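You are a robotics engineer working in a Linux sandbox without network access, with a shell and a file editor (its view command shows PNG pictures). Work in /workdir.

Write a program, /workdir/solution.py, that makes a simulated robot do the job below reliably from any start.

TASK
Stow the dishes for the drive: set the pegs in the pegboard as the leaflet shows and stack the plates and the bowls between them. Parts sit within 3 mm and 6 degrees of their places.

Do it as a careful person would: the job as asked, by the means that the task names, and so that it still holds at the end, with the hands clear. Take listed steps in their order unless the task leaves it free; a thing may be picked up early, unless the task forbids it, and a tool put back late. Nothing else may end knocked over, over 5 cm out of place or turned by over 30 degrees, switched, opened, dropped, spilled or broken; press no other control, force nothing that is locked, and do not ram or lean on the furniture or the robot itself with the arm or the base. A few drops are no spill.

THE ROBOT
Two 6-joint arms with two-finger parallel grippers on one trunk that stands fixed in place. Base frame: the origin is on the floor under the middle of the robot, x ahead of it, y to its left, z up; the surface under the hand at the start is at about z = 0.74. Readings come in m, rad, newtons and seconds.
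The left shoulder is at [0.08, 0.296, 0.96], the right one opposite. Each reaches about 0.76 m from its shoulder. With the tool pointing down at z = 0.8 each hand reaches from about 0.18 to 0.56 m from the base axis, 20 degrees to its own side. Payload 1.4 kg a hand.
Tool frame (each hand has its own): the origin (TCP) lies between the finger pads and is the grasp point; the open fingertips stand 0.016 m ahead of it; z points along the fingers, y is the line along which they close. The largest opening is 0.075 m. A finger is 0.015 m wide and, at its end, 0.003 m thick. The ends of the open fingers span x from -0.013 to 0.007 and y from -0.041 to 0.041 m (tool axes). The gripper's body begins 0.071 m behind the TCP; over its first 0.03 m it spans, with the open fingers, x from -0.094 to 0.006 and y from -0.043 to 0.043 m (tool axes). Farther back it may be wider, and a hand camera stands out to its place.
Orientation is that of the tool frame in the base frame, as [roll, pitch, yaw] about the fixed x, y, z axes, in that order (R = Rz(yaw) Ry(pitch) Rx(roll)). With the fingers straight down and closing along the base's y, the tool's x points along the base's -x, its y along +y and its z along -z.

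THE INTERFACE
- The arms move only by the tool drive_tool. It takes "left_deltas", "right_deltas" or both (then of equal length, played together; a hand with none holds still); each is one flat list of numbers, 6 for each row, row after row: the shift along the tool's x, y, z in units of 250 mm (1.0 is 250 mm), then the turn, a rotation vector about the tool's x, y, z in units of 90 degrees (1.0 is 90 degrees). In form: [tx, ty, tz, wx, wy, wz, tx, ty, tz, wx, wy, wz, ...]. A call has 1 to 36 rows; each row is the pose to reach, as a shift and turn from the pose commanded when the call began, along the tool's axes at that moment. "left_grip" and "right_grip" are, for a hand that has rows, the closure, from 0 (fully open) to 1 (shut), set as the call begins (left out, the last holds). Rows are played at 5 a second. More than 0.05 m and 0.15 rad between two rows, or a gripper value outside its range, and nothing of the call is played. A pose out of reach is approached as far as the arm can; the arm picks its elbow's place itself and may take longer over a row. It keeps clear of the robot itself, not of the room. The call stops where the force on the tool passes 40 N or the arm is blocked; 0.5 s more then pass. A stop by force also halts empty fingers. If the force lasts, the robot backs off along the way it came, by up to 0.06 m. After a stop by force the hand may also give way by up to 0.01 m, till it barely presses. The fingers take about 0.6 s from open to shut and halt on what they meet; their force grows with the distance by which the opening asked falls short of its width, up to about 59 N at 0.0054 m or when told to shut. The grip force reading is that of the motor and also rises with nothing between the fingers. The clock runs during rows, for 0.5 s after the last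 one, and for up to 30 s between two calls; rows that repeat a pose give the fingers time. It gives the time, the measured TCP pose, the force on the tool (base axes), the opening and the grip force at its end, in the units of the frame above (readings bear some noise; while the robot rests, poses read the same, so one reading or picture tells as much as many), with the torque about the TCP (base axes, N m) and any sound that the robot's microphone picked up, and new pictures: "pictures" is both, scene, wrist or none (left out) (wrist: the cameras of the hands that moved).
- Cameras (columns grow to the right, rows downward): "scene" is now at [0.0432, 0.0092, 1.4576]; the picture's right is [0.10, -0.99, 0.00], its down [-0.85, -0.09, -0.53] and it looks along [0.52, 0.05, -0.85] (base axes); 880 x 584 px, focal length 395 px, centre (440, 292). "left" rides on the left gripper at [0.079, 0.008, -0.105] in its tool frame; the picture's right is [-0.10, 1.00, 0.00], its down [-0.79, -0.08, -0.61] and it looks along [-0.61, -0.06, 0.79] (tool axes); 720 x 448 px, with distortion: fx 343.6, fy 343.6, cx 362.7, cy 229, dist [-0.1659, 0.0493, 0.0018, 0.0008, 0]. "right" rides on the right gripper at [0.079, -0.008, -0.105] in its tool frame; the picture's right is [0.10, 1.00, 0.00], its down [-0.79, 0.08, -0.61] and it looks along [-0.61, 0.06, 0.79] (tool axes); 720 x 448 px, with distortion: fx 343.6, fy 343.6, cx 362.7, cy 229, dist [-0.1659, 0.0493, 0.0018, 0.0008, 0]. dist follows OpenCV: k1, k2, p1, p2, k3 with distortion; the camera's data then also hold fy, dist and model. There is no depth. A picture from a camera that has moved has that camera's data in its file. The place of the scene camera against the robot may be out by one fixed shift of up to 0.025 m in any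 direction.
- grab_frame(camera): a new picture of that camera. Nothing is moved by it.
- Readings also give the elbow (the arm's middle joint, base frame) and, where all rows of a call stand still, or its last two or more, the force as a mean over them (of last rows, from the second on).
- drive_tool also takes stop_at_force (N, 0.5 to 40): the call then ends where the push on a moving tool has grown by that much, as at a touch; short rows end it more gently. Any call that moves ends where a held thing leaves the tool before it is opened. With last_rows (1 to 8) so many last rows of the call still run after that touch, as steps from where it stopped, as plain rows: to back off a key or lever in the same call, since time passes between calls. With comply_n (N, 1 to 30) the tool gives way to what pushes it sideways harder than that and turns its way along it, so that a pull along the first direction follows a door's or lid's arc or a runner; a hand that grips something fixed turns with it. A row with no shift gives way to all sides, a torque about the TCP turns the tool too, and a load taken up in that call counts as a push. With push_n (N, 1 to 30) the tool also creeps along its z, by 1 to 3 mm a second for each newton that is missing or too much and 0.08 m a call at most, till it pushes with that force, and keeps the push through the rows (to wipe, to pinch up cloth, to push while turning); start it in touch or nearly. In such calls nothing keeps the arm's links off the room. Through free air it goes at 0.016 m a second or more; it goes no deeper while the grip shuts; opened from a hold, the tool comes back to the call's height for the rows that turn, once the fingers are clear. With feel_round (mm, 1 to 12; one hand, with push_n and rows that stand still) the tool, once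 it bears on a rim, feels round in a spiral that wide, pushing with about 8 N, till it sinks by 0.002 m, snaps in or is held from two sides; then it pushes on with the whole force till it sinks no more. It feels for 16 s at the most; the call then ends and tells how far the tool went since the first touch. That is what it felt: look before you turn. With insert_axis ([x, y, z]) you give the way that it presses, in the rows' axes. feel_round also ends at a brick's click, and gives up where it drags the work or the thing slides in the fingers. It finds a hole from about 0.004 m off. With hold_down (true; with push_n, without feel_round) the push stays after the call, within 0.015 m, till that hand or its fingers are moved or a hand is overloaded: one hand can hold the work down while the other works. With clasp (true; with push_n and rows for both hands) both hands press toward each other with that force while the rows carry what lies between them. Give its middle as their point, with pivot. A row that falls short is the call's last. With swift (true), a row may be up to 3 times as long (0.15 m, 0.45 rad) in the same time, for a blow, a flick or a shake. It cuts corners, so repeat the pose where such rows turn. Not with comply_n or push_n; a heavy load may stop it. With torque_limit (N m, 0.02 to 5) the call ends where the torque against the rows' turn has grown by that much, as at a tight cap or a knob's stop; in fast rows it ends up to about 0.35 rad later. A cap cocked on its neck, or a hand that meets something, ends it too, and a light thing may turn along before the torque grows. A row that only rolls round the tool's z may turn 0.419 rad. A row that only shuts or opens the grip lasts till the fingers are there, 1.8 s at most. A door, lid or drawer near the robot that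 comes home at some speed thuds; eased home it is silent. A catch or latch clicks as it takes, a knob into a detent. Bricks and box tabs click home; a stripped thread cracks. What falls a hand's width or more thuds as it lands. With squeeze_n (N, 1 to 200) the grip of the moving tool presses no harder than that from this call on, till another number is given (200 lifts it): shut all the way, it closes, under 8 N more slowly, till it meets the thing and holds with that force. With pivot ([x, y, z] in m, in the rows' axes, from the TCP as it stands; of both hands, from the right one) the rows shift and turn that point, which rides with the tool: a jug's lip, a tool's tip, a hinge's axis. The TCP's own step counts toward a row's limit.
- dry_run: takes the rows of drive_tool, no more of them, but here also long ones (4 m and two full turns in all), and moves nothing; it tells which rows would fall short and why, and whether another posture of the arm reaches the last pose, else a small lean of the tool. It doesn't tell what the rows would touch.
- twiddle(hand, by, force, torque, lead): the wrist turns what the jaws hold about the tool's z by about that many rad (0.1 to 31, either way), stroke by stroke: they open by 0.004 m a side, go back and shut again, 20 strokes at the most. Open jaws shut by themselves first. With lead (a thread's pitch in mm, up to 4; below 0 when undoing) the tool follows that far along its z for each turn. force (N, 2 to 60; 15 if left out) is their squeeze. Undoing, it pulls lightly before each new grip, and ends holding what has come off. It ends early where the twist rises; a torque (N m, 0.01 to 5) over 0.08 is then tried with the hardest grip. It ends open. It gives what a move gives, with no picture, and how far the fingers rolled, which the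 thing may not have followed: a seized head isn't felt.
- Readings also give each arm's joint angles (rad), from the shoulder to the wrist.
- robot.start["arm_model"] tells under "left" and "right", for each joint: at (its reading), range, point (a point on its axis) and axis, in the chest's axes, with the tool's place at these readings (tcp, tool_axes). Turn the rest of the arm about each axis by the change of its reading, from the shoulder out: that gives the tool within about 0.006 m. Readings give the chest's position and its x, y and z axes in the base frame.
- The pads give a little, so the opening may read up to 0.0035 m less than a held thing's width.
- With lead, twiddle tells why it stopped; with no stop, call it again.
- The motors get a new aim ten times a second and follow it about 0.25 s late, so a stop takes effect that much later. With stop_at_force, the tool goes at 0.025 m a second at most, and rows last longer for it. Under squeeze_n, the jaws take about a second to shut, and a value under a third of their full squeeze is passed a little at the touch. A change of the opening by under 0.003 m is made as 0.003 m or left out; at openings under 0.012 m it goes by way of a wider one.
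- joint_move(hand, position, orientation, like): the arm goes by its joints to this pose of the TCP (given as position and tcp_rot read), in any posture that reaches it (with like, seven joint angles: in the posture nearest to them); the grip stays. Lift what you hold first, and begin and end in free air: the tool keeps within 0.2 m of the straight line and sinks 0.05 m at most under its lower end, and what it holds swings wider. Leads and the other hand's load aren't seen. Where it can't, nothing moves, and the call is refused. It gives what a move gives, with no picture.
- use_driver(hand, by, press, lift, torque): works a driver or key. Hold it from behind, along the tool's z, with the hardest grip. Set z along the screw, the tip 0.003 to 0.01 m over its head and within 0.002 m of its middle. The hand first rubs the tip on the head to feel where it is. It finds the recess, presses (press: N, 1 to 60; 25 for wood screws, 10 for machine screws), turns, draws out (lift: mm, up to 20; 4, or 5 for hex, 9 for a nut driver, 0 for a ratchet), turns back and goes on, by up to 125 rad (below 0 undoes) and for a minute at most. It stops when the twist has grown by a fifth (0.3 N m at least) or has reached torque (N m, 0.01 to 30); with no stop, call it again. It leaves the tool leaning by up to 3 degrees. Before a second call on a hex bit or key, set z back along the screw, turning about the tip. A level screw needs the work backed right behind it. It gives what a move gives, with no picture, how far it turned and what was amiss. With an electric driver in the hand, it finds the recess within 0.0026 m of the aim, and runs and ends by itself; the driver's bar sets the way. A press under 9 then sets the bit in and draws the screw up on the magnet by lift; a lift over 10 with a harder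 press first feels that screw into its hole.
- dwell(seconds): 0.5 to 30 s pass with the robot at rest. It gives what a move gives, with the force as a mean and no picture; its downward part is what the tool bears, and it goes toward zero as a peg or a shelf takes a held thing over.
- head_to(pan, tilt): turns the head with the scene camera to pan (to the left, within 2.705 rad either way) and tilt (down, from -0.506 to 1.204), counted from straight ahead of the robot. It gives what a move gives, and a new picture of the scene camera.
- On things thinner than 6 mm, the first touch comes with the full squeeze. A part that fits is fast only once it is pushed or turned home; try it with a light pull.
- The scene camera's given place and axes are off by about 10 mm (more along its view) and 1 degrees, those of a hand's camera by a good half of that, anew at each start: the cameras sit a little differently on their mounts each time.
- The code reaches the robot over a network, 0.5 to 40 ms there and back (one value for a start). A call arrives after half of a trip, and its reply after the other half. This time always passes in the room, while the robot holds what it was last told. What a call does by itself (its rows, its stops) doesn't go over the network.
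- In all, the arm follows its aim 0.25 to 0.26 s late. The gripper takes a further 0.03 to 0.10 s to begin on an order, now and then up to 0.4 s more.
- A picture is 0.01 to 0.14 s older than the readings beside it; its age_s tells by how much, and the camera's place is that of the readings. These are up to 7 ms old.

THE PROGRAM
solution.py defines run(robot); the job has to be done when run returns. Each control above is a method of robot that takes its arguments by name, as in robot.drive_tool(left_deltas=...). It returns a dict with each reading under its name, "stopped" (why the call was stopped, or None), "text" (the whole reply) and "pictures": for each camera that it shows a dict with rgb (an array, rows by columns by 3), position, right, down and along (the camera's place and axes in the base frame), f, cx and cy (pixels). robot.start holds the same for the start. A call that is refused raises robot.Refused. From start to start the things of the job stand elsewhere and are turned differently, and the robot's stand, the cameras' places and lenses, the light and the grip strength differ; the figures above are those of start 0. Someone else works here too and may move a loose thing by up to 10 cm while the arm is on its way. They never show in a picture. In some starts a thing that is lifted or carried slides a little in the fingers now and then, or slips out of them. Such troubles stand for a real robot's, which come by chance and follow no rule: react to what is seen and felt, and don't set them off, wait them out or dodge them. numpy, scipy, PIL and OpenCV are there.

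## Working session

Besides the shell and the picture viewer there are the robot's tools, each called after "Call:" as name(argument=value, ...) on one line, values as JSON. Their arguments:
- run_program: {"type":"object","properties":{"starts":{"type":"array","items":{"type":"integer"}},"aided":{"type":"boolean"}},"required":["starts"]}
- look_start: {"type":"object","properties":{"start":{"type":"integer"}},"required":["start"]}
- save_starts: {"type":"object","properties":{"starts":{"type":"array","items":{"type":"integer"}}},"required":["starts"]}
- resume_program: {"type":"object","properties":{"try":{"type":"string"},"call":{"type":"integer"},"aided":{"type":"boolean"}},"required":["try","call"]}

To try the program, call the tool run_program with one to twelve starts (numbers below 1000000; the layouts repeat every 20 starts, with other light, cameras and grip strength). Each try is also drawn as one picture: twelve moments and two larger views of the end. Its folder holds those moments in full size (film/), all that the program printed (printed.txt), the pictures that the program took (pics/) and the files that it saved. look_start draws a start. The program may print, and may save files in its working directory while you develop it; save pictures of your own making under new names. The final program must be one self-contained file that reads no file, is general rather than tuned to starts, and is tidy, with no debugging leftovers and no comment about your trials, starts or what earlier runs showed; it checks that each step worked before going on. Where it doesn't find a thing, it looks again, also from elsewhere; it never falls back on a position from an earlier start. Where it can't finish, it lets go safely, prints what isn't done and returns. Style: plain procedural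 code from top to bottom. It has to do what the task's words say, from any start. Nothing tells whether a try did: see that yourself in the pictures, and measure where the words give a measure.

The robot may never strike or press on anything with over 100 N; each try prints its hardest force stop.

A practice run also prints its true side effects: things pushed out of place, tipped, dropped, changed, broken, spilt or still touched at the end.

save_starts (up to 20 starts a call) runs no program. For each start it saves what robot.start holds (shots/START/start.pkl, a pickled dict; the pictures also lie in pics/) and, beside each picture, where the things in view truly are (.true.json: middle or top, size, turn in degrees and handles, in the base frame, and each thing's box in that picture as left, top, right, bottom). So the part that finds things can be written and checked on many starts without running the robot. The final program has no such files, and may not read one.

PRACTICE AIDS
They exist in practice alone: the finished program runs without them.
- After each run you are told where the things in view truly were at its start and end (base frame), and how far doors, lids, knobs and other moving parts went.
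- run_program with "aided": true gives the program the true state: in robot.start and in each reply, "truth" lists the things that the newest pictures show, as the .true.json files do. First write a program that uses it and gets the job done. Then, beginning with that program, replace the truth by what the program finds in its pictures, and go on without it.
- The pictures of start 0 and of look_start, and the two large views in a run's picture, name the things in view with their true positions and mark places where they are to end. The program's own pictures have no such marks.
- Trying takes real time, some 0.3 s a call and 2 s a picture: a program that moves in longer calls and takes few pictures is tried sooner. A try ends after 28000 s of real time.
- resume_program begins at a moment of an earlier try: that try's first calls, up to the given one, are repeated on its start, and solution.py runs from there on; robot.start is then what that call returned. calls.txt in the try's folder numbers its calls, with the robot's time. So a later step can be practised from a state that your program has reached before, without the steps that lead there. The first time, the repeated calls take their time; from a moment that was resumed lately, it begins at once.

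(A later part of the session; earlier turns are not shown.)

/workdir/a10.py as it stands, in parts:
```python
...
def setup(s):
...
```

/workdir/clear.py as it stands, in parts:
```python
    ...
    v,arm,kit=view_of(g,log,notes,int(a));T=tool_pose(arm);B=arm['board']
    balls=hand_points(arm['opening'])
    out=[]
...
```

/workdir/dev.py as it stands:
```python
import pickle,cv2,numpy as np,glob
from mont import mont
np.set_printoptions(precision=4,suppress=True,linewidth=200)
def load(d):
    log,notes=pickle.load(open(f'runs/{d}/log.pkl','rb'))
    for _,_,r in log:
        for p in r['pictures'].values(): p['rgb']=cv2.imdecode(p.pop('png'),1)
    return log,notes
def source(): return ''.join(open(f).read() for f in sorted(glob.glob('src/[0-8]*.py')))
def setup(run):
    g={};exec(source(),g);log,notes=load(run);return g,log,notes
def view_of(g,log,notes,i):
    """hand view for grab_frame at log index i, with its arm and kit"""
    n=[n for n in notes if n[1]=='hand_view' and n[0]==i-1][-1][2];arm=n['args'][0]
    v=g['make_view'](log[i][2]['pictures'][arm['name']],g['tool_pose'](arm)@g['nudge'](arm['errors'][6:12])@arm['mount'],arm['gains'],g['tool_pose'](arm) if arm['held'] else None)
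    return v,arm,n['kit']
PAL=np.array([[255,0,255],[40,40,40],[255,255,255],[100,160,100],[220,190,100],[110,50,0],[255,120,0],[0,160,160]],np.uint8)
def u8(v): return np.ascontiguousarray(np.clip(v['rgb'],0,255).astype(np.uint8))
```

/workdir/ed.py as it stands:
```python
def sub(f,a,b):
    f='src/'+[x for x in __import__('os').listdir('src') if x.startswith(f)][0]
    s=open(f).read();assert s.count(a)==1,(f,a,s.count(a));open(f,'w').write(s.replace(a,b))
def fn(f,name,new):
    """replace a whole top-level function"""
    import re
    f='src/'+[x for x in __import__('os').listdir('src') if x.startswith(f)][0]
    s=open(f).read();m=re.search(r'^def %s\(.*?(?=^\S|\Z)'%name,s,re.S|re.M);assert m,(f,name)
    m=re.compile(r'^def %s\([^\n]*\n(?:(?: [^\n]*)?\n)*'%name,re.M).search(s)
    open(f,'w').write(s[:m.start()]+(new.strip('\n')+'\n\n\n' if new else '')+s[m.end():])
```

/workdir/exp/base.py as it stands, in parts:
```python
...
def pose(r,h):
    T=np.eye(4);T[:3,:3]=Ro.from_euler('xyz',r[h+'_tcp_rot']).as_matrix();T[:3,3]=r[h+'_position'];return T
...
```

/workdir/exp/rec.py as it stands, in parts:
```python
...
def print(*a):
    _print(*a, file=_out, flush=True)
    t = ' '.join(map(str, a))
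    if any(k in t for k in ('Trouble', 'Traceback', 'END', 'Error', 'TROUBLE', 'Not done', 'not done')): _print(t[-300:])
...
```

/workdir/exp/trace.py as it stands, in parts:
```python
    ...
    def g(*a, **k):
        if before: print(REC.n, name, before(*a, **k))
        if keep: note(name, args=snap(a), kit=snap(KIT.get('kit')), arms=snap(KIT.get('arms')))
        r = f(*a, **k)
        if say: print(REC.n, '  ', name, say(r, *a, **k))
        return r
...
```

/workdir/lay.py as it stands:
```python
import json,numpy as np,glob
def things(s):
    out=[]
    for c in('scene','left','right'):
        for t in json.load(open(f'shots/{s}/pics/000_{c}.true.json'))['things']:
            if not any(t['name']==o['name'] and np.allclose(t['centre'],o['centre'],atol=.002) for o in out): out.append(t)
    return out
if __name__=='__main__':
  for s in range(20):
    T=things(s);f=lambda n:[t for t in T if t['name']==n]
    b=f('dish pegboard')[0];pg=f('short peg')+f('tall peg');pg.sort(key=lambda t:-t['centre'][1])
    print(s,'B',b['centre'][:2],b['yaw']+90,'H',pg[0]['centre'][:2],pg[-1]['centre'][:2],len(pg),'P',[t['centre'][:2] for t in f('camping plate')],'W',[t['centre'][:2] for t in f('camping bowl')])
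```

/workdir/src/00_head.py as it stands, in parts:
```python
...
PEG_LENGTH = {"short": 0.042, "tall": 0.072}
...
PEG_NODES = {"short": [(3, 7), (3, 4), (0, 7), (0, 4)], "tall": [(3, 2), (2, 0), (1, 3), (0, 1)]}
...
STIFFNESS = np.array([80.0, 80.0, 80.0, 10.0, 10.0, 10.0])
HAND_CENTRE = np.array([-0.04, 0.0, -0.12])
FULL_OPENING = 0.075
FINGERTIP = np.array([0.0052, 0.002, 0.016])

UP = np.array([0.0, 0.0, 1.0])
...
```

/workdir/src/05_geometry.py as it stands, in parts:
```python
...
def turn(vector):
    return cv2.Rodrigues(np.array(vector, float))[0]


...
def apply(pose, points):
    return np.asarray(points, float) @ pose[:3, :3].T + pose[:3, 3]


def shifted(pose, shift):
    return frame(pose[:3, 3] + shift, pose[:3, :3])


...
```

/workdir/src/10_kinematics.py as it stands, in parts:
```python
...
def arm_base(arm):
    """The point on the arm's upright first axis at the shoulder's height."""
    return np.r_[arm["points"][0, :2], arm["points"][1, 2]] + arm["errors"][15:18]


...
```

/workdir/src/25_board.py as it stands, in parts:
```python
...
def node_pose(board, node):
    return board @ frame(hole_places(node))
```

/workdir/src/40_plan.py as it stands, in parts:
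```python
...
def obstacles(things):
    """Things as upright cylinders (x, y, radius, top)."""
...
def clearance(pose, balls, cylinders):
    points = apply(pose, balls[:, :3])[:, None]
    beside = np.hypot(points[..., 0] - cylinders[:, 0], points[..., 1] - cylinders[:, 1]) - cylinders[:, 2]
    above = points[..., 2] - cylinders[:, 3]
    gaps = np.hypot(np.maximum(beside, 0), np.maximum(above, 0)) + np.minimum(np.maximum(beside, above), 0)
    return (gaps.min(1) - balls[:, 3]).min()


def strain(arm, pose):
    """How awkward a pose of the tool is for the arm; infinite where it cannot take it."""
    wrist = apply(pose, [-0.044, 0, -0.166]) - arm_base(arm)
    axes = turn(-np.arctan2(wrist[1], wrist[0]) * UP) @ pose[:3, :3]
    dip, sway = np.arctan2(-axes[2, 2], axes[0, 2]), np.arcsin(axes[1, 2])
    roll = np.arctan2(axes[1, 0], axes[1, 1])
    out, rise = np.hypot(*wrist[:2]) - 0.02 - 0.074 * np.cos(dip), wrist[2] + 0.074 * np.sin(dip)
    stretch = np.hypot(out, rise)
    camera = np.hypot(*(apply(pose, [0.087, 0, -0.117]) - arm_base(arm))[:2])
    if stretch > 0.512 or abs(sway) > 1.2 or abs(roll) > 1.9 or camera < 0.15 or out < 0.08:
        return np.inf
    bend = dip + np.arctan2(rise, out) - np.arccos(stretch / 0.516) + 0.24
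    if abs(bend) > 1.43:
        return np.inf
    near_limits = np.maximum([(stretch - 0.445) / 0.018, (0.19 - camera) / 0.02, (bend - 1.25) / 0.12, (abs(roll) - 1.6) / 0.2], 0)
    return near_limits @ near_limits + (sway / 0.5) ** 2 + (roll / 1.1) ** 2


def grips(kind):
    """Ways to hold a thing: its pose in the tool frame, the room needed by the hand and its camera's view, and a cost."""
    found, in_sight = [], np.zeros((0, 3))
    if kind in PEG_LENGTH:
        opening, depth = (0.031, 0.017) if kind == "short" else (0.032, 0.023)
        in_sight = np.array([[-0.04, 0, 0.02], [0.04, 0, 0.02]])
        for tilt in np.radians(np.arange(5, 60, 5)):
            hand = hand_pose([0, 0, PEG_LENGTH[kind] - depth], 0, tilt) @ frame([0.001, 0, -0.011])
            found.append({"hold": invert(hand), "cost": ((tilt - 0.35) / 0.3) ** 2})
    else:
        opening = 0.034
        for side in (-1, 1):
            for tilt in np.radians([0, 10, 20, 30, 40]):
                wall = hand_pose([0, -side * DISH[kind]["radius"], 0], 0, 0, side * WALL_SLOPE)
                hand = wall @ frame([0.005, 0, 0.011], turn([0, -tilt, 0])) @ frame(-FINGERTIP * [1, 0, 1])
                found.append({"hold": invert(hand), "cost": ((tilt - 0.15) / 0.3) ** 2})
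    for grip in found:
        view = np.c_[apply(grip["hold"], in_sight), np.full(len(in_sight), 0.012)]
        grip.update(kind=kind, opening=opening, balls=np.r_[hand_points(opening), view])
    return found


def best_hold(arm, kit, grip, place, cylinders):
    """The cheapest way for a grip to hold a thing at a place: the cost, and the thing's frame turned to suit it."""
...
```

```bash
cd /workdir && cat > tmp/e2.py <<'E'
from ed import *
fn('40','hand_points','''
def hand_points(*openings):
    """The hand as balls (x, y, z, radius) in the tool frame, with the fingers at each of the openings."""
    balls = [(*HAND_CAMERA, 0.024), (0.05, 0, -0.117, 0.018), (0.01, 0, -0.117, 0.02)]
    balls += [(-0.044, 0, z, 0.04) for z in (-0.11, -0.14, -0.17, -0.2)]
    balls += [(x, y, z, 0.006) for x in np.linspace(-0.09, 0.003, 6) for y in np.linspace(-0.048, 0.048, 6) for z in (-0.072, -0.1)]
    for z in (0.016, 0.008, 0.0, -0.01, -0.02, -0.03, -0.04, -0.055):
        edge = np.interp(-z, [-0.016, 0.04, 0.055], [-0.008, -0.06, -0.094])
        thickness = np.interp(-z, [-0.016, 0.005, 0.015, 0.055], [0.003, 0.006, 0.01, 0.025])
        sides = [opening / 2 for opening in openings] + [max(openings) / 2 + thickness]
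        balls += [(x, way * side, z, 0) for way in (-1, 1) for side in sides for x in np.linspace(edge, 0.005, int(2 + (0.005 - edge) / 0.014))]
    return np.array(balls)
''')
sub('00','HAND_CENTRE = np.array([-0.04, 0.0, -0.12])\n','HAND_CENTRE = np.array([-0.04, 0.0, -0.12])\nHAND_CAMERA = np.array([0.087, 0.0, -0.117])\n')
fn('40','strain','''
def strain(arm, pose):
    """How awkward a pose of the tool is for the arm; infinite where it cannot take it."""
    wrist = apply(pose, [-0.044, 0, -0.166]) - arm_base(arm)
    axes = turn(-np.arctan2(wrist[1], wrist[0]) * UP) @ pose[:3, :3]
    dip, sway = np.arctan2(-axes[2, 2], axes[0, 2]), np.arcsin(axes[1, 2])
    roll = np.arctan2(axes[1, 0], axes[1, 1])
    out, rise = np.hypot(*wrist[:2]) - 0.02 - 0.074 * np.cos(dip), wrist[2] + 0.074 * np.sin(dip)
    stretch = np.hypot(out, rise)
    if stretch > 0.512 or abs(sway) > 1.2 or abs(roll) > 1.9 or out < 0.08:
        return np.inf
    bend = dip + np.arctan2(rise, out) - np.arccos(stretch / 0.516) + 0.24
    room = clearance(shifted(pose, -arm_base(arm)), np.array([[*HAND_CAMERA, 0.035]]), TRUNK)
    if abs(bend) > 1.43 or room < 0.012:
        return np.inf
    near_limits = np.maximum([(stretch - 0.445) / 0.018, (0.04 - room) / 0.012, (bend - 1.25) / 0.12, (abs(roll) - 1.6) / 0.2], 0)
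    return near_limits @ near_limits + (sway / 0.5) ** 2 + (roll / 1.1) ** 2
''')
sub('00','FULL_OPENING = 0.075\n','''# The arm's foot and the plate that it stands on, as cylinders (x, y, radius, top) from the arm's base.
TRUNK = np.array([[0.0, 0.0, 0.05, 0.007], [-10.0, 0.0, 10.09, -0.116]])
FULL_OPENING = 0.075
''')
sub('40','balls=np.r_[hand_points(opening), view])','balls=np.r_[hand_points(opening, 0.018 if kind in PEG_LENGTH else 0.008), view])')
E
PYTHONPATH=. python3 tmp/e2.py; python3 a10.py 4 5 9 10 18 19 8 12 13 15; cat > a11.py <<'E'
from a10 import *
for s in (10,5,19,8,12):
  kit,arms=setup(s);B=kit['board']
  for pull in (0,0.02,0.04,0.06):
    kit['board']=shifted(B,[-pull,0,0]);o=[]
    for k in PEG_LENGTH:
      for n in PEG_NODES[k]:
        o.append(min(g['cost']+best_hold(a,kit,g,node_pose(kit['board'],n),obstacles([]))[0] for a in arms for g in grips(k)))
    print(s,pull,np.round(o,1))
E
python3 a11.py
```

```text
start 4
   l t39 2 y-18 c4 e2.5 y-10 c52 e1.4 | l t45 2 y-18 c5 e2.7 y-19 c68 e1.3 | l t10 1 y-45 c4 e1.9 y-10 c54 e1.3 | l t25 2 y0 c2 e1.7 y-19 c13 e1.6
   l t50 3 y-36 c10 e2.5 y-19 c17 e1.3 | r t39 2 y45 c24 e2.0 y25 c20 e1.2 | l t29 0 y-18 c88 e2.4 y-10 c11 e1.3 | l t29 0 y-45 c11 e1.8 y-37 c28 e1.3
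   l t9 1 y76 c165 e2.5 y30 c7 e1.4 | l t9 2 y-40 c28 e1.4 y-77 c12 e1.8
   r t18 2 y-26 c91 e2.5 y-27 c9 e1.3 | r t18 2 y-26 c5 e1.7 y-27 c12 e1.3 | r t18 2 y53 c132 e2.0 y88 c9 e1.2
3.2044777870178223
start 5
   l t50 4 y-18 c5 e2.4 y2 c42 e1.2 | l t50 3 y-18 c6 e2.5 y-6 c42 e1.2 | l t25 1 y-9 c3 e2.0 y1 c33 e1.3 | l t25 1 y-9 c3 e1.8 y-16 c18 e1.4
   l t55 4 y-18 c6 e2.4 y-16 c32 e1.3 | l t50 3 y-36 c11 e2.2 y-25 c27 e1.3 | l t35 1 y-9 c61 e2.2 y-16 c11 e1.3 | l t29 0 y-27 c93 e2.0 y-25 c22 e1.3
   l t9 2 y85 c182 e2.1 y69 c9 e1.6 | l t18 3 y89 c48 e1.3 y64 c5 e1.7
   l t9 2 y-4 c33 e1.3 y60 c9 e1.4 | l t26 4 y-103 c9 e1.1 y-56 c9 e1.3 | r t35 6 y55 c161 e2.0 y93 c4 e1.1
2.8332509994506836
start 9
   l t29 1 y-45 c4 e2.1 y-19 c61 e1.3 | l t39 2 y-45 c5 e2.7 y-28 c62 e1.2 | l t14 0 y-45 c4 e1.9 y-28 c64 e1.6 | r t25 3 y9 c1 e2.3 y35 c9 e1.5
   r t35 1 y36 c6 e2.4 y25 c49 e1.4 | r t20 0 y54 c71 e1.5 y17 c33 e1.3 | r t25 0 y26 c57 e2.3 y25 c27 e1.4 | r t20 0 y45 c68 e2.0 y25 c39 e1.7
   l t9 1 y-49 c32 e1.7 y-77 c9 e1.6 | l t9 2 y-13 c52 e2.1 y-77 c12 e1.6
   r t9 1 y49 c13 e1.7 y66 c9 e1.6 | r t9 1 y31 c22 e2.2 y66 c14 e1.6 | r t9 1 y58 c73 e2.4 y66 c18 e1.6
3.5611252784729004
start 10
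   l t55 6 y-18 c6 e2.4 y-12 c40 e1.1 | l t55 16 y-9 c5 e2.4 y-21 c53 e0.6 | l t29 2 y-9 c2 e1.5 y-12 c14 e1.3 | l t39 2 y-27 c4 e2.1 y-30 c6 e1.2
   r t55 9 y36 c8 e2.0 y14 c39 e0.9 | l t55 6 y-45 c40 e2.0 y-3 c5 e1.1 | r t45 2 y44 c69 e1.7 y24 c30 e1.2 | no tall peg was found within reach
   l t18 2 y-35 c20 e2.0 y-74 c13 e1.2 | l t26 4 y-67 c80 e1.2 y-70 c6 e1.4
   r t35 6 y55 c14 e1.3 y88 c7 e1.1 | r t35 6 y64 c196 e2.5 y88 c11 e1.1 | r t35 6 y46 c136 e1.7 y88 c17 e1.1
2.6767780780792236
start 18
   l t10 4 y54 c2 e2.5 y0 c80 e1.5 | l t20 6 y-126 c0 e2.2 y-8 c77 e1.6 | l t5 2 y54 c5 e2.6 y0 c53 e2.0 | l t5 2 y-45 c5 e2.5 y-17 c62 e1.8
   l t20 2 y-72 c60 e2.7 y-17 c49 e1.3 | l t25 0 y-72 c16 e2.3 y-35 c46 e1.4 | l t10 0 y-36 c7 e2.3 y0 c11 e1.6 | r t25 0 y72 c101 e1.5 y46 c35 e1.4
   l t9 1 y-22 c29 e1.8 y-66 c9 e2.4 | l t9 1 y103 c149 e2.7 y41 c9 e2.3
   l t9 1 y-13 c34 e1.9 y5 c8 e1.6 | r t9 1 y-13 c76 e1.6 y-12 c7 e1.3 | l t18 1 y-9 c155 e1.4 y9 c9 e1.9
3.2945897579193115
start 19
   l t50 4 y-9 c5 e2.4 y-5 c48 e1.2 | l t55 4 y-9 c8 e2.8 y-14 c77 e1.2 | l t25 2 y9 c2 e1.4 y-5 c33 e1.4 | l t25 2 y9 c3 e2.1 y-23 c23 e1.2
   l t55 7 y-18 c84 e2.7 y-23 c10 e1.0 | r t45 2 y44 c9 e1.9 y21 c27 e1.2 | l t39 1 y-45 c49 e1.7 y-14 c9 e1.3 | r t35 1 y44 c82 e1.6 y31 c35 e1.3
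   l t9 2 y-40 c106 e2.2 y-81 c9 e1.5 | l t9 2 y-49 c12 e1.3 y-81 c12 e1.5
   r t26 2 y-31 c45 e2.2 y-27 c8 e1.3 | r t26 3 y-40 c34 e1.4 y-27 c9 e1.3 | r t26 3 y40 c166 e2.0 y89 c6 e1.3
2.9430527687072754
start 8
   l t45 3 y-27 c7 e2.6 y-20 c60 e1.2 | r t55 7 y0 c4 e2.6 y24 c85 e1.2 | l t29 1 y-45 c3 e2.0 y-20 c50 e1.6 | r t29 1 y53 c4 e1.8 y43 c20 e1.2
   r t45 3 y36 c9 e2.4 y16 c50 e1.2 | r t35 1 y54 c45 e1.7 y16 c37 e1.3 | r t35 1 y26 c75 e2.4 y24 c27 e1.3 | r t20 0 y36 c92 e1.8 y24 c39 e1.3
   l t9 1 y49 c150 e2.6 y29 c7 e1.3 | l t9 1 y-40 c43 e1.4 y-78 c12 e1.3
   r t9 1 y-40 c10 e1.5 y-33 c9 e1.3 | r t9 1 y-49 c113 e2.5 y-33 c15 e1.3 | r t9 1 y31 c104 e1.7 y74 c20 e1.3
3.195827007293701
start 12
   l t45 3 y-54 c2 e2.3 y-22 c48 e1.3 | r t55 5 y36 c10 e2.5 y23 c89 e1.3 | l t25 3 y-54 c0 e1.2 y-22 c63 e1.5 | l t35 1 y-45 c5 e2.4 y-31 c23 e1.3
   r t45 3 y54 c42 e2.2 y23 c50 e1.2 | r t35 1 y36 c6 e2.5 y14 c51 e1.3 | r t35 1 y36 c57 e2.4 y22 c27 e1.4 | r t20 0 y18 c42 e2.3 y14 c39 e1.3
   l t9 1 y-58 c138 e2.5 y-80 c19 e1.3 | l t9 1 y-49 c36 e1.3 y-80 c23 e1.3
   r t9 1 y-49 c19 e2.4 y-35 c16 e1.3 | r t9 1 y-40 c86 e1.3 y-35 c18 e1.3 | r t9 1 y31 c181 e2.4 y72 c18 e1.3
3.2250864505767822
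start 13
   l t35 1 y-45 c5 e2.7 y-10 c49 e1.9 | l t25 3 y-54 c0 e1.8 y-28 c51 e1.4 | l t20 1 y-54 c2 e2.2 y-10 c40 e2.1 | l t35 1 y-45 c5 e2.4 y-28 c16 e2.2
   l t29 0 y-45 c6 e2.2 y-28 c49 e1.3 | r t20 0 y45 c36 e1.9 y25 c39 e1.4 | r t25 0 y36 c18 e2.3 y44 c27 e1.3 | l t20 0 y-27 c32 e2.3 y-46 c31 e1.5
   l t9 1 y-40 c29 e2.0 y-77 c9 e2.2 | l t9 2 y4 c31 e2.2 y-77 c12 e2.2
   r t9 1 y76 c113 e2.6 y75 c15 e1.5 | r t9 1 y49 c22 e1.5 y75 c18 e1.5 | r t9 1 y49 c159 e2.5 y75 c20 e1.5
3.5746750831604004
start 15
   l t25 3 y-54 c0 e1.6 y-16 c50 e1.5 | l t35 1 y-54 c5 e2.6 y-25 c42 e1.5 | l t14 0 y-54 c4 e2.0 y-25 c41 e1.9 | r t14 1 y45 c3 e1.7 y46 c32 e1.3
   r t29 0 y44 c6 e2.3 y28 c49 e1.3 | r t20 0 y54 c39 e1.4 y20 c45 e1.5 | r t20 0 y45 c45 e2.0 y38 c27 e1.4 | r t20 0 y36 c84 e2.4 y28 c39 e1.8
   l t9 1 y-49 c6 e1.5 y-74 c9 e1.9 | l t9 1 y-31 c40 e2.4 y-74 c12 e1.9
   r t9 1 y58 c46 e2.3 y69 c9 e1.7 | r t9 1 y31 c118 e2.5 y69 c14 e1.7 | r t9 1 y-40 c117 e1.7 y-20 c11 e1.8
3.5738978385925293
10 0 [ 5.7 16.   0.4  1.6  inf  9.3  4.4  2.4]
10 0.02 [4.2 9.8 0.2 1.1 inf 5.7 3.3 1.8]
10 0.04 [ 3.   5.9  0.1  0.8 16.1  4.2  2.4  1.3]
10 0.06 [ 2.1  4.2  0.   0.3 10.2  3.1  1.8  0.8]
5 0 [3.5 3.3 0.1 0.1 4.2 3.  0.8 0.3]
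5 0.02 [2.4 2.3 0.  0.  3.  2.1 0.3 0.1]
5 0.04 [1.6 1.5 0.  0.  2.1 1.4 0.1 0.1]
5 0.06 [1.1 1.  0.  0.  1.4 1.  0.1 0. ]
19 0 [3.3 4.4 0.1 0.3 7.1 2.4 1.3 0.8]
19 0.02 [2.3 3.2 0.  0.1 4.6 1.8 0.8 0.6]
19 0.04 [1.5 2.2 0.  0.  3.5 1.4 0.4 0.3]
19 0.06 [0.9 1.5 0.  0.  2.6 0.8 0.3 0.1]
8 0 [2.6 4.7 0.1 0.5 3.  0.8 0.8 0. ]
8 0.02 [1.9 3.5 0.  0.3 2.1 0.3 0.5 0. ]
8 0.04 [1.3 2.6 0.  0.1 1.4 0.1 0.3 0. ]
8 0.06 [0.8 2.  0.  0.  0.8 0.  0.1 0. ]
12 0 [2.1 4.2 0.  0.3 3.  0.8 0.8 0. ]
12 0.02 [1.4 3.1 0.  0.1 2.1 0.5 0.3 0. ]
12 0.04 [0.8 2.1 0.  0.  1.4 0.3 0.1 0. ]
12 0.06 [0.4 1.4 0.  0.  0.8 0.1 0.1 0. ]
```

```bash
cd /workdir; wc -l src/*; cat src/00_head.py src/05_geometry.py src/10_kinematics.py src/15_motion.py
```

```text
   59 src/00_head.py
   82 src/05_geometry.py
   96 src/10_kinematics.py
  147 src/15_motion.py
   74 src/20_cameras.py
  118 src/25_board.py
  159 src/30_shapes.py
  153 src/40_plan.py
   28 src/50_travel.py
   48 src/55_survey.py
   73 src/60_calibration.py
  201 src/70_steps.py
   41 src/80_run.py
 1279 total
"""Stow the dishes: set the pegs as the leaflet shows, then stack the plates and bowls between them.

The grid of holes in the pegboard is the yardstick for everything. Each arm calibrates its joints and
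its camera against it, and every grasp and placing is guided and checked by the hand's camera.
"""
from itertools import permutations

import cv2
import numpy as np
from scipy.optimize import least_squares

# The kit (m). The board's frame lies in the middle of its top, x away from the red stripe, y to the left.
# A peg's frame lies in its shoulder and a dish's in the middle of its white rim, both with z upward.
TABLE_Z = 0.74
BOARD_Z = 0.754
HOLDER_Z = 0.756
PITCH = 0.04
HOLE_RADIUS = 0.004
ROWS, COLUMNS = 4, 8
STRIPE_EDGES = (-0.086, -0.08)
PEG_RADIUS = 0.01
PIN_LENGTH = 0.011
PEG_LENGTH = {"short": 0.042, "tall": 0.072}
DISH = {
    "plate": {"radius": 0.0715, "height": 0.0303, "nesting": 0.0092, "weight": 1.0, "count": 2, "pegs": "short"},
    "bowl": {"radius": 0.0501, "height": 0.0478, "nesting": 0.01, "weight": 0.5, "count": 3, "pegs": "tall"},
}
WALL_SLOPE = 0.44

# The leaflet: places as (row from the stripe, column from the right end).
PEG_NODES = {"short": [(3, 7), (3, 4), (0, 7), (0, 4)], "tall": [(3, 2), (2, 0), (1, 3), (0, 1)]}
STACK_NODE = {"plate": (1.5, 5.5), "bowl": (1.5, 1.5)}

# The arms.
JOINTS = [0, 1, 3, 4, 5, 6]
CREEPING = [1, 3, 4]
FRICTION = np.array([0.004, 0.0, 0.011, 0.011, 0.012, 0.013])
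LOAD_FRICTION = np.array([0.0, 0.063, 0.02, 0.077, 0.2, 0.0])
DROOP = np.array([0.0, -0.01, -0.013, -0.03, -0.1, 0.0])
CREEP_STRIDE = np.array([0.008, 0.008, 0.008, 0.02, 0.02, 0.02])
STIFFNESS = np.array([80.0, 80.0, 80.0, 10.0, 10.0, 10.0])
HAND_CENTRE = np.array([-0.04, 0.0, -0.12])
HAND_CAMERA = np.array([0.087, 0.0, -0.117])
# The arm's foot and the plate that it stands on, as cylinders (x, y, radius, top) from the arm's base.
TRUNK = np.array([[0.0, 0.0, 0.05, 0.007], [-10.0, 0.0, 10.09, -0.116]])
FULL_OPENING = 0.075
FINGERTIP = np.array([0.0052, 0.002, 0.016])

UP = np.array([0.0, 0.0, 1.0])
OTHER, DARK, WHITE, TABLE, WOOD, BROWN, ORANGE, TEAL = range(8)
COLOUR = {"short": BROWN, "tall": WHITE, "plate": TEAL, "bowl": ORANGE}
NAME = {"short": "short peg", "tall": "tall peg", "plate": "plate", "bowl": "bowl"}
WOOD_RGB = np.array([170.0, 136.0, 89.0])


class Trouble(Exception):
    """A step did not work out."""


# ---------------------------------------------------------------- geometry

def turn(vector):
    return cv2.Rodrigues(np.array(vector, float))[0]


def turn_vector(matrix):
    axis = np.array([matrix[2, 1] - matrix[1, 2], matrix[0, 2] - matrix[2, 0], matrix[1, 0] - matrix[0, 1]]) / 2
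    size = np.linalg.norm(axis)
    return axis * np.arctan2(size, (np.trace(matrix) - 1) / 2) / max(size, 1e-12)


def frame(position=(0, 0, 0), rotation=np.eye(3)):
    pose = np.eye(4)
    pose[:3, :3] = rotation
    pose[:3, 3] = position
    return pose


def nudge(six):
    """The pose made of a shift and a rotation vector."""
    return frame(six[:3], turn(six[3:]))


def invert(pose):
    return frame(-pose[:3, :3].T @ pose[:3, 3], pose[:3, :3].T)


def apply(pose, points):
    return np.asarray(points, float) @ pose[:3, :3].T + pose[:3, 3]


def shifted(pose, shift):
    return frame(pose[:3, 3] + shift, pose[:3, :3])


def unit(vector):
    return vector / np.maximum(np.linalg.norm(vector, axis=-1, keepdims=True), 1e-12)


def tidy_rotation(matrix):
    left, _, right = np.linalg.svd(matrix)
    return left @ right


def heading(pose):
    return np.arctan2(pose[1, 0], pose[0, 0])


def spin(angle):
    return frame(rotation=turn(angle * UP))


def upright(pose, axis=UP):
    """The pose turned the shortest way until its z lies along the axis."""
    hinge = np.cross(pose[:3, 2], axis)
    return frame(pose[:3, 3], turn(unit(hinge) * np.arctan2(np.linalg.norm(hinge), pose[:3, 2] @ axis)) @ pose[:3, :3])


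def lean(pose):
    return np.arccos(np.clip(pose[2, 2], -1, 1))


def apart(pose, other):
    return np.linalg.norm(pose[:2, 3] - other[:2, 3])


def circle(radius, height=0.0, count=36):
    angles = np.arange(count) * 2 * np.pi / count
    return np.c_[radius * np.cos(angles), radius * np.sin(angles), np.full(count, height)]


def hand_pose(position, yaw, tilt, roll=0.0):
    """Fingers down, swung by tilt toward the direction yaw and by roll toward its left."""
    return frame(position, turn(yaw * UP) @ turn([roll, 0, 0]) @ turn([0, -tilt, 0]) @ np.diag([-1.0, 1.0, -1.0]))


def between(start, end, share):
    rotation = start[:3, :3] @ turn(share * turn_vector(start[:3, :3].T @ end[:3, :3]))
    return frame(start[:3, 3] + share * (end[:3, 3] - start[:3, 3]), rotation)


# ---------------------------------------------------------------- kinematics

def make_arm(robot, name):
    model = robot.start["arm_model"][name]
    chest = np.array(robot.start["chest position"])
    arm = {
        "robot": robot, "name": name, "side": 1 if name == "left" else -1,
        "zero": np.array(model["at"])[JOINTS], "range": np.array(model["range"])[JOINTS],
        "points": np.array(model["point"])[JOINTS] + chest, "axes": unit(np.array(model["axis"])[JOINTS]),
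        "tool": frame(model["tcp"] + chest, tidy_rotation(np.array(model["tool_axes"]).T)),
        "trim": np.zeros((2, 6)), "errors": np.zeros(18), "sightings": [], "tips": None,
        "gains": np.ones(3), "held": None, "parked": False, "calibrated": False,
    }
    arm["range"] += [0.04, -0.04]
    arm["range"][2, 0] = 0.45
    read_arm(arm, robot.start)
    arm["aim"] = arm["q"]
    arm["mount"] = invert(forward(arm, arm["q"])[0]) @ camera_pose(robot.start["pictures"][name])
    return arm


def forward(arm, q):
    """Tool pose and Jacobian at the joint angles q."""
    chain, points, axes = np.eye(4), [], []
    for point, axis, angle in zip(arm["points"], arm["axes"], q - arm["zero"]):
        points.append(apply(chain, point))
        axes.append(chain[:3, :3] @ axis)
        rotation = turn(axis * angle)
        chain = chain @ frame(point - rotation @ point, rotation)
    pose, axes = chain @ arm["tool"], np.array(axes)
    return pose, np.vstack([np.cross(axes, pose[:3, 3] - np.array(points)).T, axes.T])


def weight_torques(pose, jacobian, point):
    """The torques on the joints of a weight of one newton at a point of the tool."""
    return -jacobian[2] - np.cross(jacobian[3:].T, pose[:3, :3] @ point)[:, 2]


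def true_forward(arm, q, errors=None):
    """As forward, with the calibrated errors: joint offsets, sag under gravity and the place of the stand."""
    errors = arm["errors"] if errors is None else errors
    load = weight_torques(*forward(arm, q), HAND_CENTRE)
    sag = np.array([0.0, errors[12], 0.02 + errors[13], 0.1 + errors[14], 0.1 + errors[14], 0.0])
    pose, jacobian = forward(arm, q + errors[:6] + sag * load)
    return shifted(pose, errors[15:18]), jacobian


def pose_error(goal, pose):
    return np.r_[goal[:3, 3] - pose[:3, 3], turn_vector(goal[:3, :3] @ pose[:3, :3].T)]


def inverse(arm, goal, q, model=true_forward):
    """Joint angles for a pose, starting from q, and how far they miss it."""
    scale = np.array([1, 1, 1, 0.2, 0.2, 0.2])
    for _ in range(25):
        pose, jacobian = model(arm, q)
        miss, jacobian = scale * pose_error(goal, pose), scale[:, None] * jacobian
        if np.linalg.norm(miss) < 5e-5:
            break
        step = np.linalg.solve(jacobian.T @ jacobian + 2e-5 * np.eye(6), jacobian.T @ miss)
        q = np.clip(q + step / max(1.0, np.abs(step).max() / 0.5), *arm["range"].T)
    return q, np.linalg.norm(miss)


def read_arm(arm, reply):
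    name = arm["name"]
    roll, pitch, yaw = reply[name + "_tcp_rot"]
    pose = frame(reply[name + "_position"], turn(yaw * UP) @ turn([0, pitch, 0]) @ turn([roll, 0, 0]))
    q = np.array(reply[name + "_joint angles"])[JOINTS]
    reached, jacobian = forward(arm, q)
    scale = np.array([5, 5, 5, 1, 1, 1.0])
    jacobian = scale[:, None] * jacobian
    arm["q"] = q + np.linalg.solve(jacobian.T @ jacobian + np.eye(6), jacobian.T @ (scale * pose_error(pose, reached)))
    arm["opening"] = reply[name + "_gripper_width"]


def tool_pose(arm):
    return true_forward(arm, arm["q"])[0]


def arm_base(arm):
    """The point on the arm's upright first axis at the shoulder's height."""
    return np.r_[arm["points"][0, :2], arm["points"][1, 2]] + arm["errors"][15:18]


def azimuth(arm, pose):
    x, y = pose[:2, 3] - arm_base(arm)[:2]
    return np.arctan2(y, x)


def point_jacobian(arm, point, q=None):
    """Where a point of the tool is, and how it moves with each joint."""
    pose, jacobian = true_forward(arm, arm["q"] if q is None else q)
    return apply(pose, point), jacobian[:3] + np.cross(jacobian[3:].T, pose[:3, :3] @ point).T


# ---------------------------------------------------------------- motion

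def leads(arm, q):
    """How far each joint's aim must lie from it to overcome friction and load: backward (row 0) and forward (row 1)."""
    pose, jacobian = forward(arm, q)
    load = weight_torques(pose, jacobian, HAND_CENTRE)
    middle = DROOP * load
    if arm["held"] and arm["held"]["kind"] in DISH:
        weight = DISH[arm["held"]["kind"]]["weight"]
        middle -= weight * weight_torques(pose, jacobian, arm["held"]["hold"][:3, 3]) / STIFFNESS
    return middle + np.outer([-1, 1], FRICTION + LOAD_FRICTION * np.abs(load))


def dead_band(arm, q):
    """The middle and the half width of the leads at which each joint stays put, as lately felt."""
    back, forth = leads(arm, q) + arm["trim"]
    return (forth + back) / 2, (forth - back) / 2


def feel_leads(arm, slid):
    """Joints that just slid to a stop trail their aims by exactly their leads."""
    usual = leads(arm, arm["q"])
    limit = 0.3 * (usual[1] - usual[0])
    felt = np.clip(arm["aim"] - arm["q"] - usual, -limit, limit)
    arm["trim"] = np.where(np.outer([-1, 1], slid) > 0.004, felt, arm["trim"])


def play(arm, aims, rest=2, opening=None):
    """Send aims for the joints as rows."""
    name, origin = arm["name"], invert(forward(arm, arm["aim"])[0])
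    rows = [np.eye(4)]
    for aim in aims:
        last, pose = rows[-1], origin @ forward(arm, aim)[0]
        gap = pose_error(pose, last)
        count = int(max(np.linalg.norm(gap[:3]) / 0.048, np.linalg.norm(gap[3:]) / 0.145)) + 1
        rows += [between(last, pose, (k + 1) / count) for k in range(count)]
    rows += [rows[-1]] * rest
    grip = {} if opening is None else {name + "_grip": float(1 - opening / FULL_OPENING)}
    arm["parked"] = False
    for first in range(1, len(rows), 36):
        part = [invert(rows[first - 1]) @ row for row in rows[first:first + 36]]
        deltas = [np.r_[row[:3, 3] / 0.25, turn_vector(row[:3, :3]) / (np.pi / 2)] for row in part]
        reply = arm["robot"].drive_tool(**{name + "_deltas": np.ravel(deltas).tolist()}, **grip)
        read_arm(arm, reply)
        if reply["stopped"] or "out of reach" in reply["text"]:
            arm["aim"] = arm["q"] if reply["stopped"] else np.clip(aims[-1], *arm["q"] + leads(arm, arm["q"]))
            raise Trouble(f"the {name} arm was held up ({reply['stopped'] or 'out of reach'})")
    arm["aim"] = aims[-1]


def drive(arm, path, rest=2, opening=None):
    """Follow joint angles, with each joint's aim led by its dead band."""
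    arm["trim"] = np.zeros((2, 6))
    middle, band = dead_band(arm, arm["q"])
    aims, last, way, run_up = [], arm["q"], np.clip((arm["aim"] - arm["q"] - middle) / band, -1, 1), np.zeros(6)
    for q in path:
        step, (middle, band) = q - last, dead_band(arm, q)
        moves = np.abs(step) > 0.0005
        run_up = np.where(moves & (step * run_up < 0), 0.0, run_up) + step
        way = np.where(moves, np.sign(step), way)
        aims.append(q + middle + way * band)
        last = q
    play(arm, aims, rest, opening)
    feel_leads(arm, (run_up + arm["q"] - last) * (np.abs(run_up) > 0.015))


def swing(arm, start, end, share):
    """A pose between two others, on an arc round the arm's base."""
    angles = azimuth(arm, start), azimuth(arm, end)
    axis = frame(arm_base(arm))
    ends = [spin(-angle) @ invert(axis) @ pose for angle, pose in zip(angles, (start, end))]
    return axis @ spin(angles[0] + share * (angles[1] - angles[0])) @ between(*ends, share)


def move(arm, *legs, **options):
    """Go through legs of (pose, metres per row)."""
    q, pose, path = arm["q"], tool_pose(arm), []
    for goal, stride in legs:
        gap = pose_error(goal, pose)
        count = int(max(np.linalg.norm(gap[:3]) / stride, np.linalg.norm(gap[3:]) / (3.5 * stride))) + 1
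        for k in range(count):
            q, miss = inverse(arm, swing(arm, pose, goal, (k + 1) / count), q)
            path.append(q)
        if miss > 0.02:
            raise Trouble(f"a pose is out of the {arm['name']} arm's reach")
        pose = goal
    drive(arm, path, **options)


def easy_aim(arm):
    """An aim near the present one at which no joint moves or presses."""
    middle, band = dead_band(arm, arm["q"])
    limit = band * [0.2, 0.6, 0.2, 0.3, 0.3, 0.3]
    return np.clip(arm["aim"], arm["q"] + middle - limit, arm["q"] + middle + limit)


def creep(arm, step, slack, tries=4, touching=False):
    """Turn the joints by a small step, urging each on till it is within its slack of it."""
    goal = arm["q"] + step
    for attempt in range(tries):
        q, way, (middle, band) = arm["q"], np.sign(goal - arm["q"]), dead_band(arm, arm["q"])
        moves = (np.abs(goal - q) > slack) & (step != 0)
        if not moves.any():
            return
        urge = np.maximum((arm["aim"] - q - middle) * way + 0.1 * band * (attempt > 0), 0.9 * band)
        aim = np.where(moves, q + middle + way * urge, easy_aim(arm))
        count = int(np.max(np.abs(goal - q) * moves / CREEP_STRIDE)) + 1
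        play(arm, [aim + moves * (goal - q) * (k + 1) / count for k in range(count)])
        if not touching:
            feel_leads(arm, arm["q"] - q)


def settle(arm, point, target, within, hold_height=False, **options):
    """Creep with the shoulder and the wrist until a point of the tool is at the target.

    With hold_height the shoulder waits, so that a later turn of it alone takes the point there.
    """
    place, jacobian = point_jacobian(arm, point)
    step = np.zeros(6)
    step[CREEPING] = np.clip(np.linalg.solve(jacobian[:, CREEPING], target - place), -0.1, 0.1)
    step[1] *= not hold_height
    creep(arm, step, within * np.array([1, 2, 1, 1, 1, 1]) / np.linalg.norm(jacobian + 1e-9, axis=0), **options)


def lower(arm, point, height, **options):
    """Bring a point of the tool to a height, or lightly onto what is in its way, and return where it got to.

    The shoulder alone turns, which keeps the point on a known arc whatever the friction does.
    """
    place, jacobian = point_jacobian(arm, point)
    creep(arm, np.eye(6)[1] * (height - place[2]) / jacobian[2, 1], 0.0025 / abs(jacobian[2, 1]), **options)
    return point_jacobian(arm, point)[0][2]


def press(arm, point, force):
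    """Lead the aims so that a point of the tool pushes with a force."""
    torque, (middle, band) = point_jacobian(arm, point)[1].T @ force, dead_band(arm, arm["q"])
    play(arm, [arm["q"] + middle + torque / STIFFNESS + band * np.sign(torque) * [0, 1, 1, 0, 0, 0]])


def set_fingers(arm, opening):
    """Ease the joints, then open or shut the fingers."""
    play(arm, [easy_aim(arm)], rest=1)
    arm["held"] = None
    play(arm, [easy_aim(arm)], rest=3, opening=opening)
```

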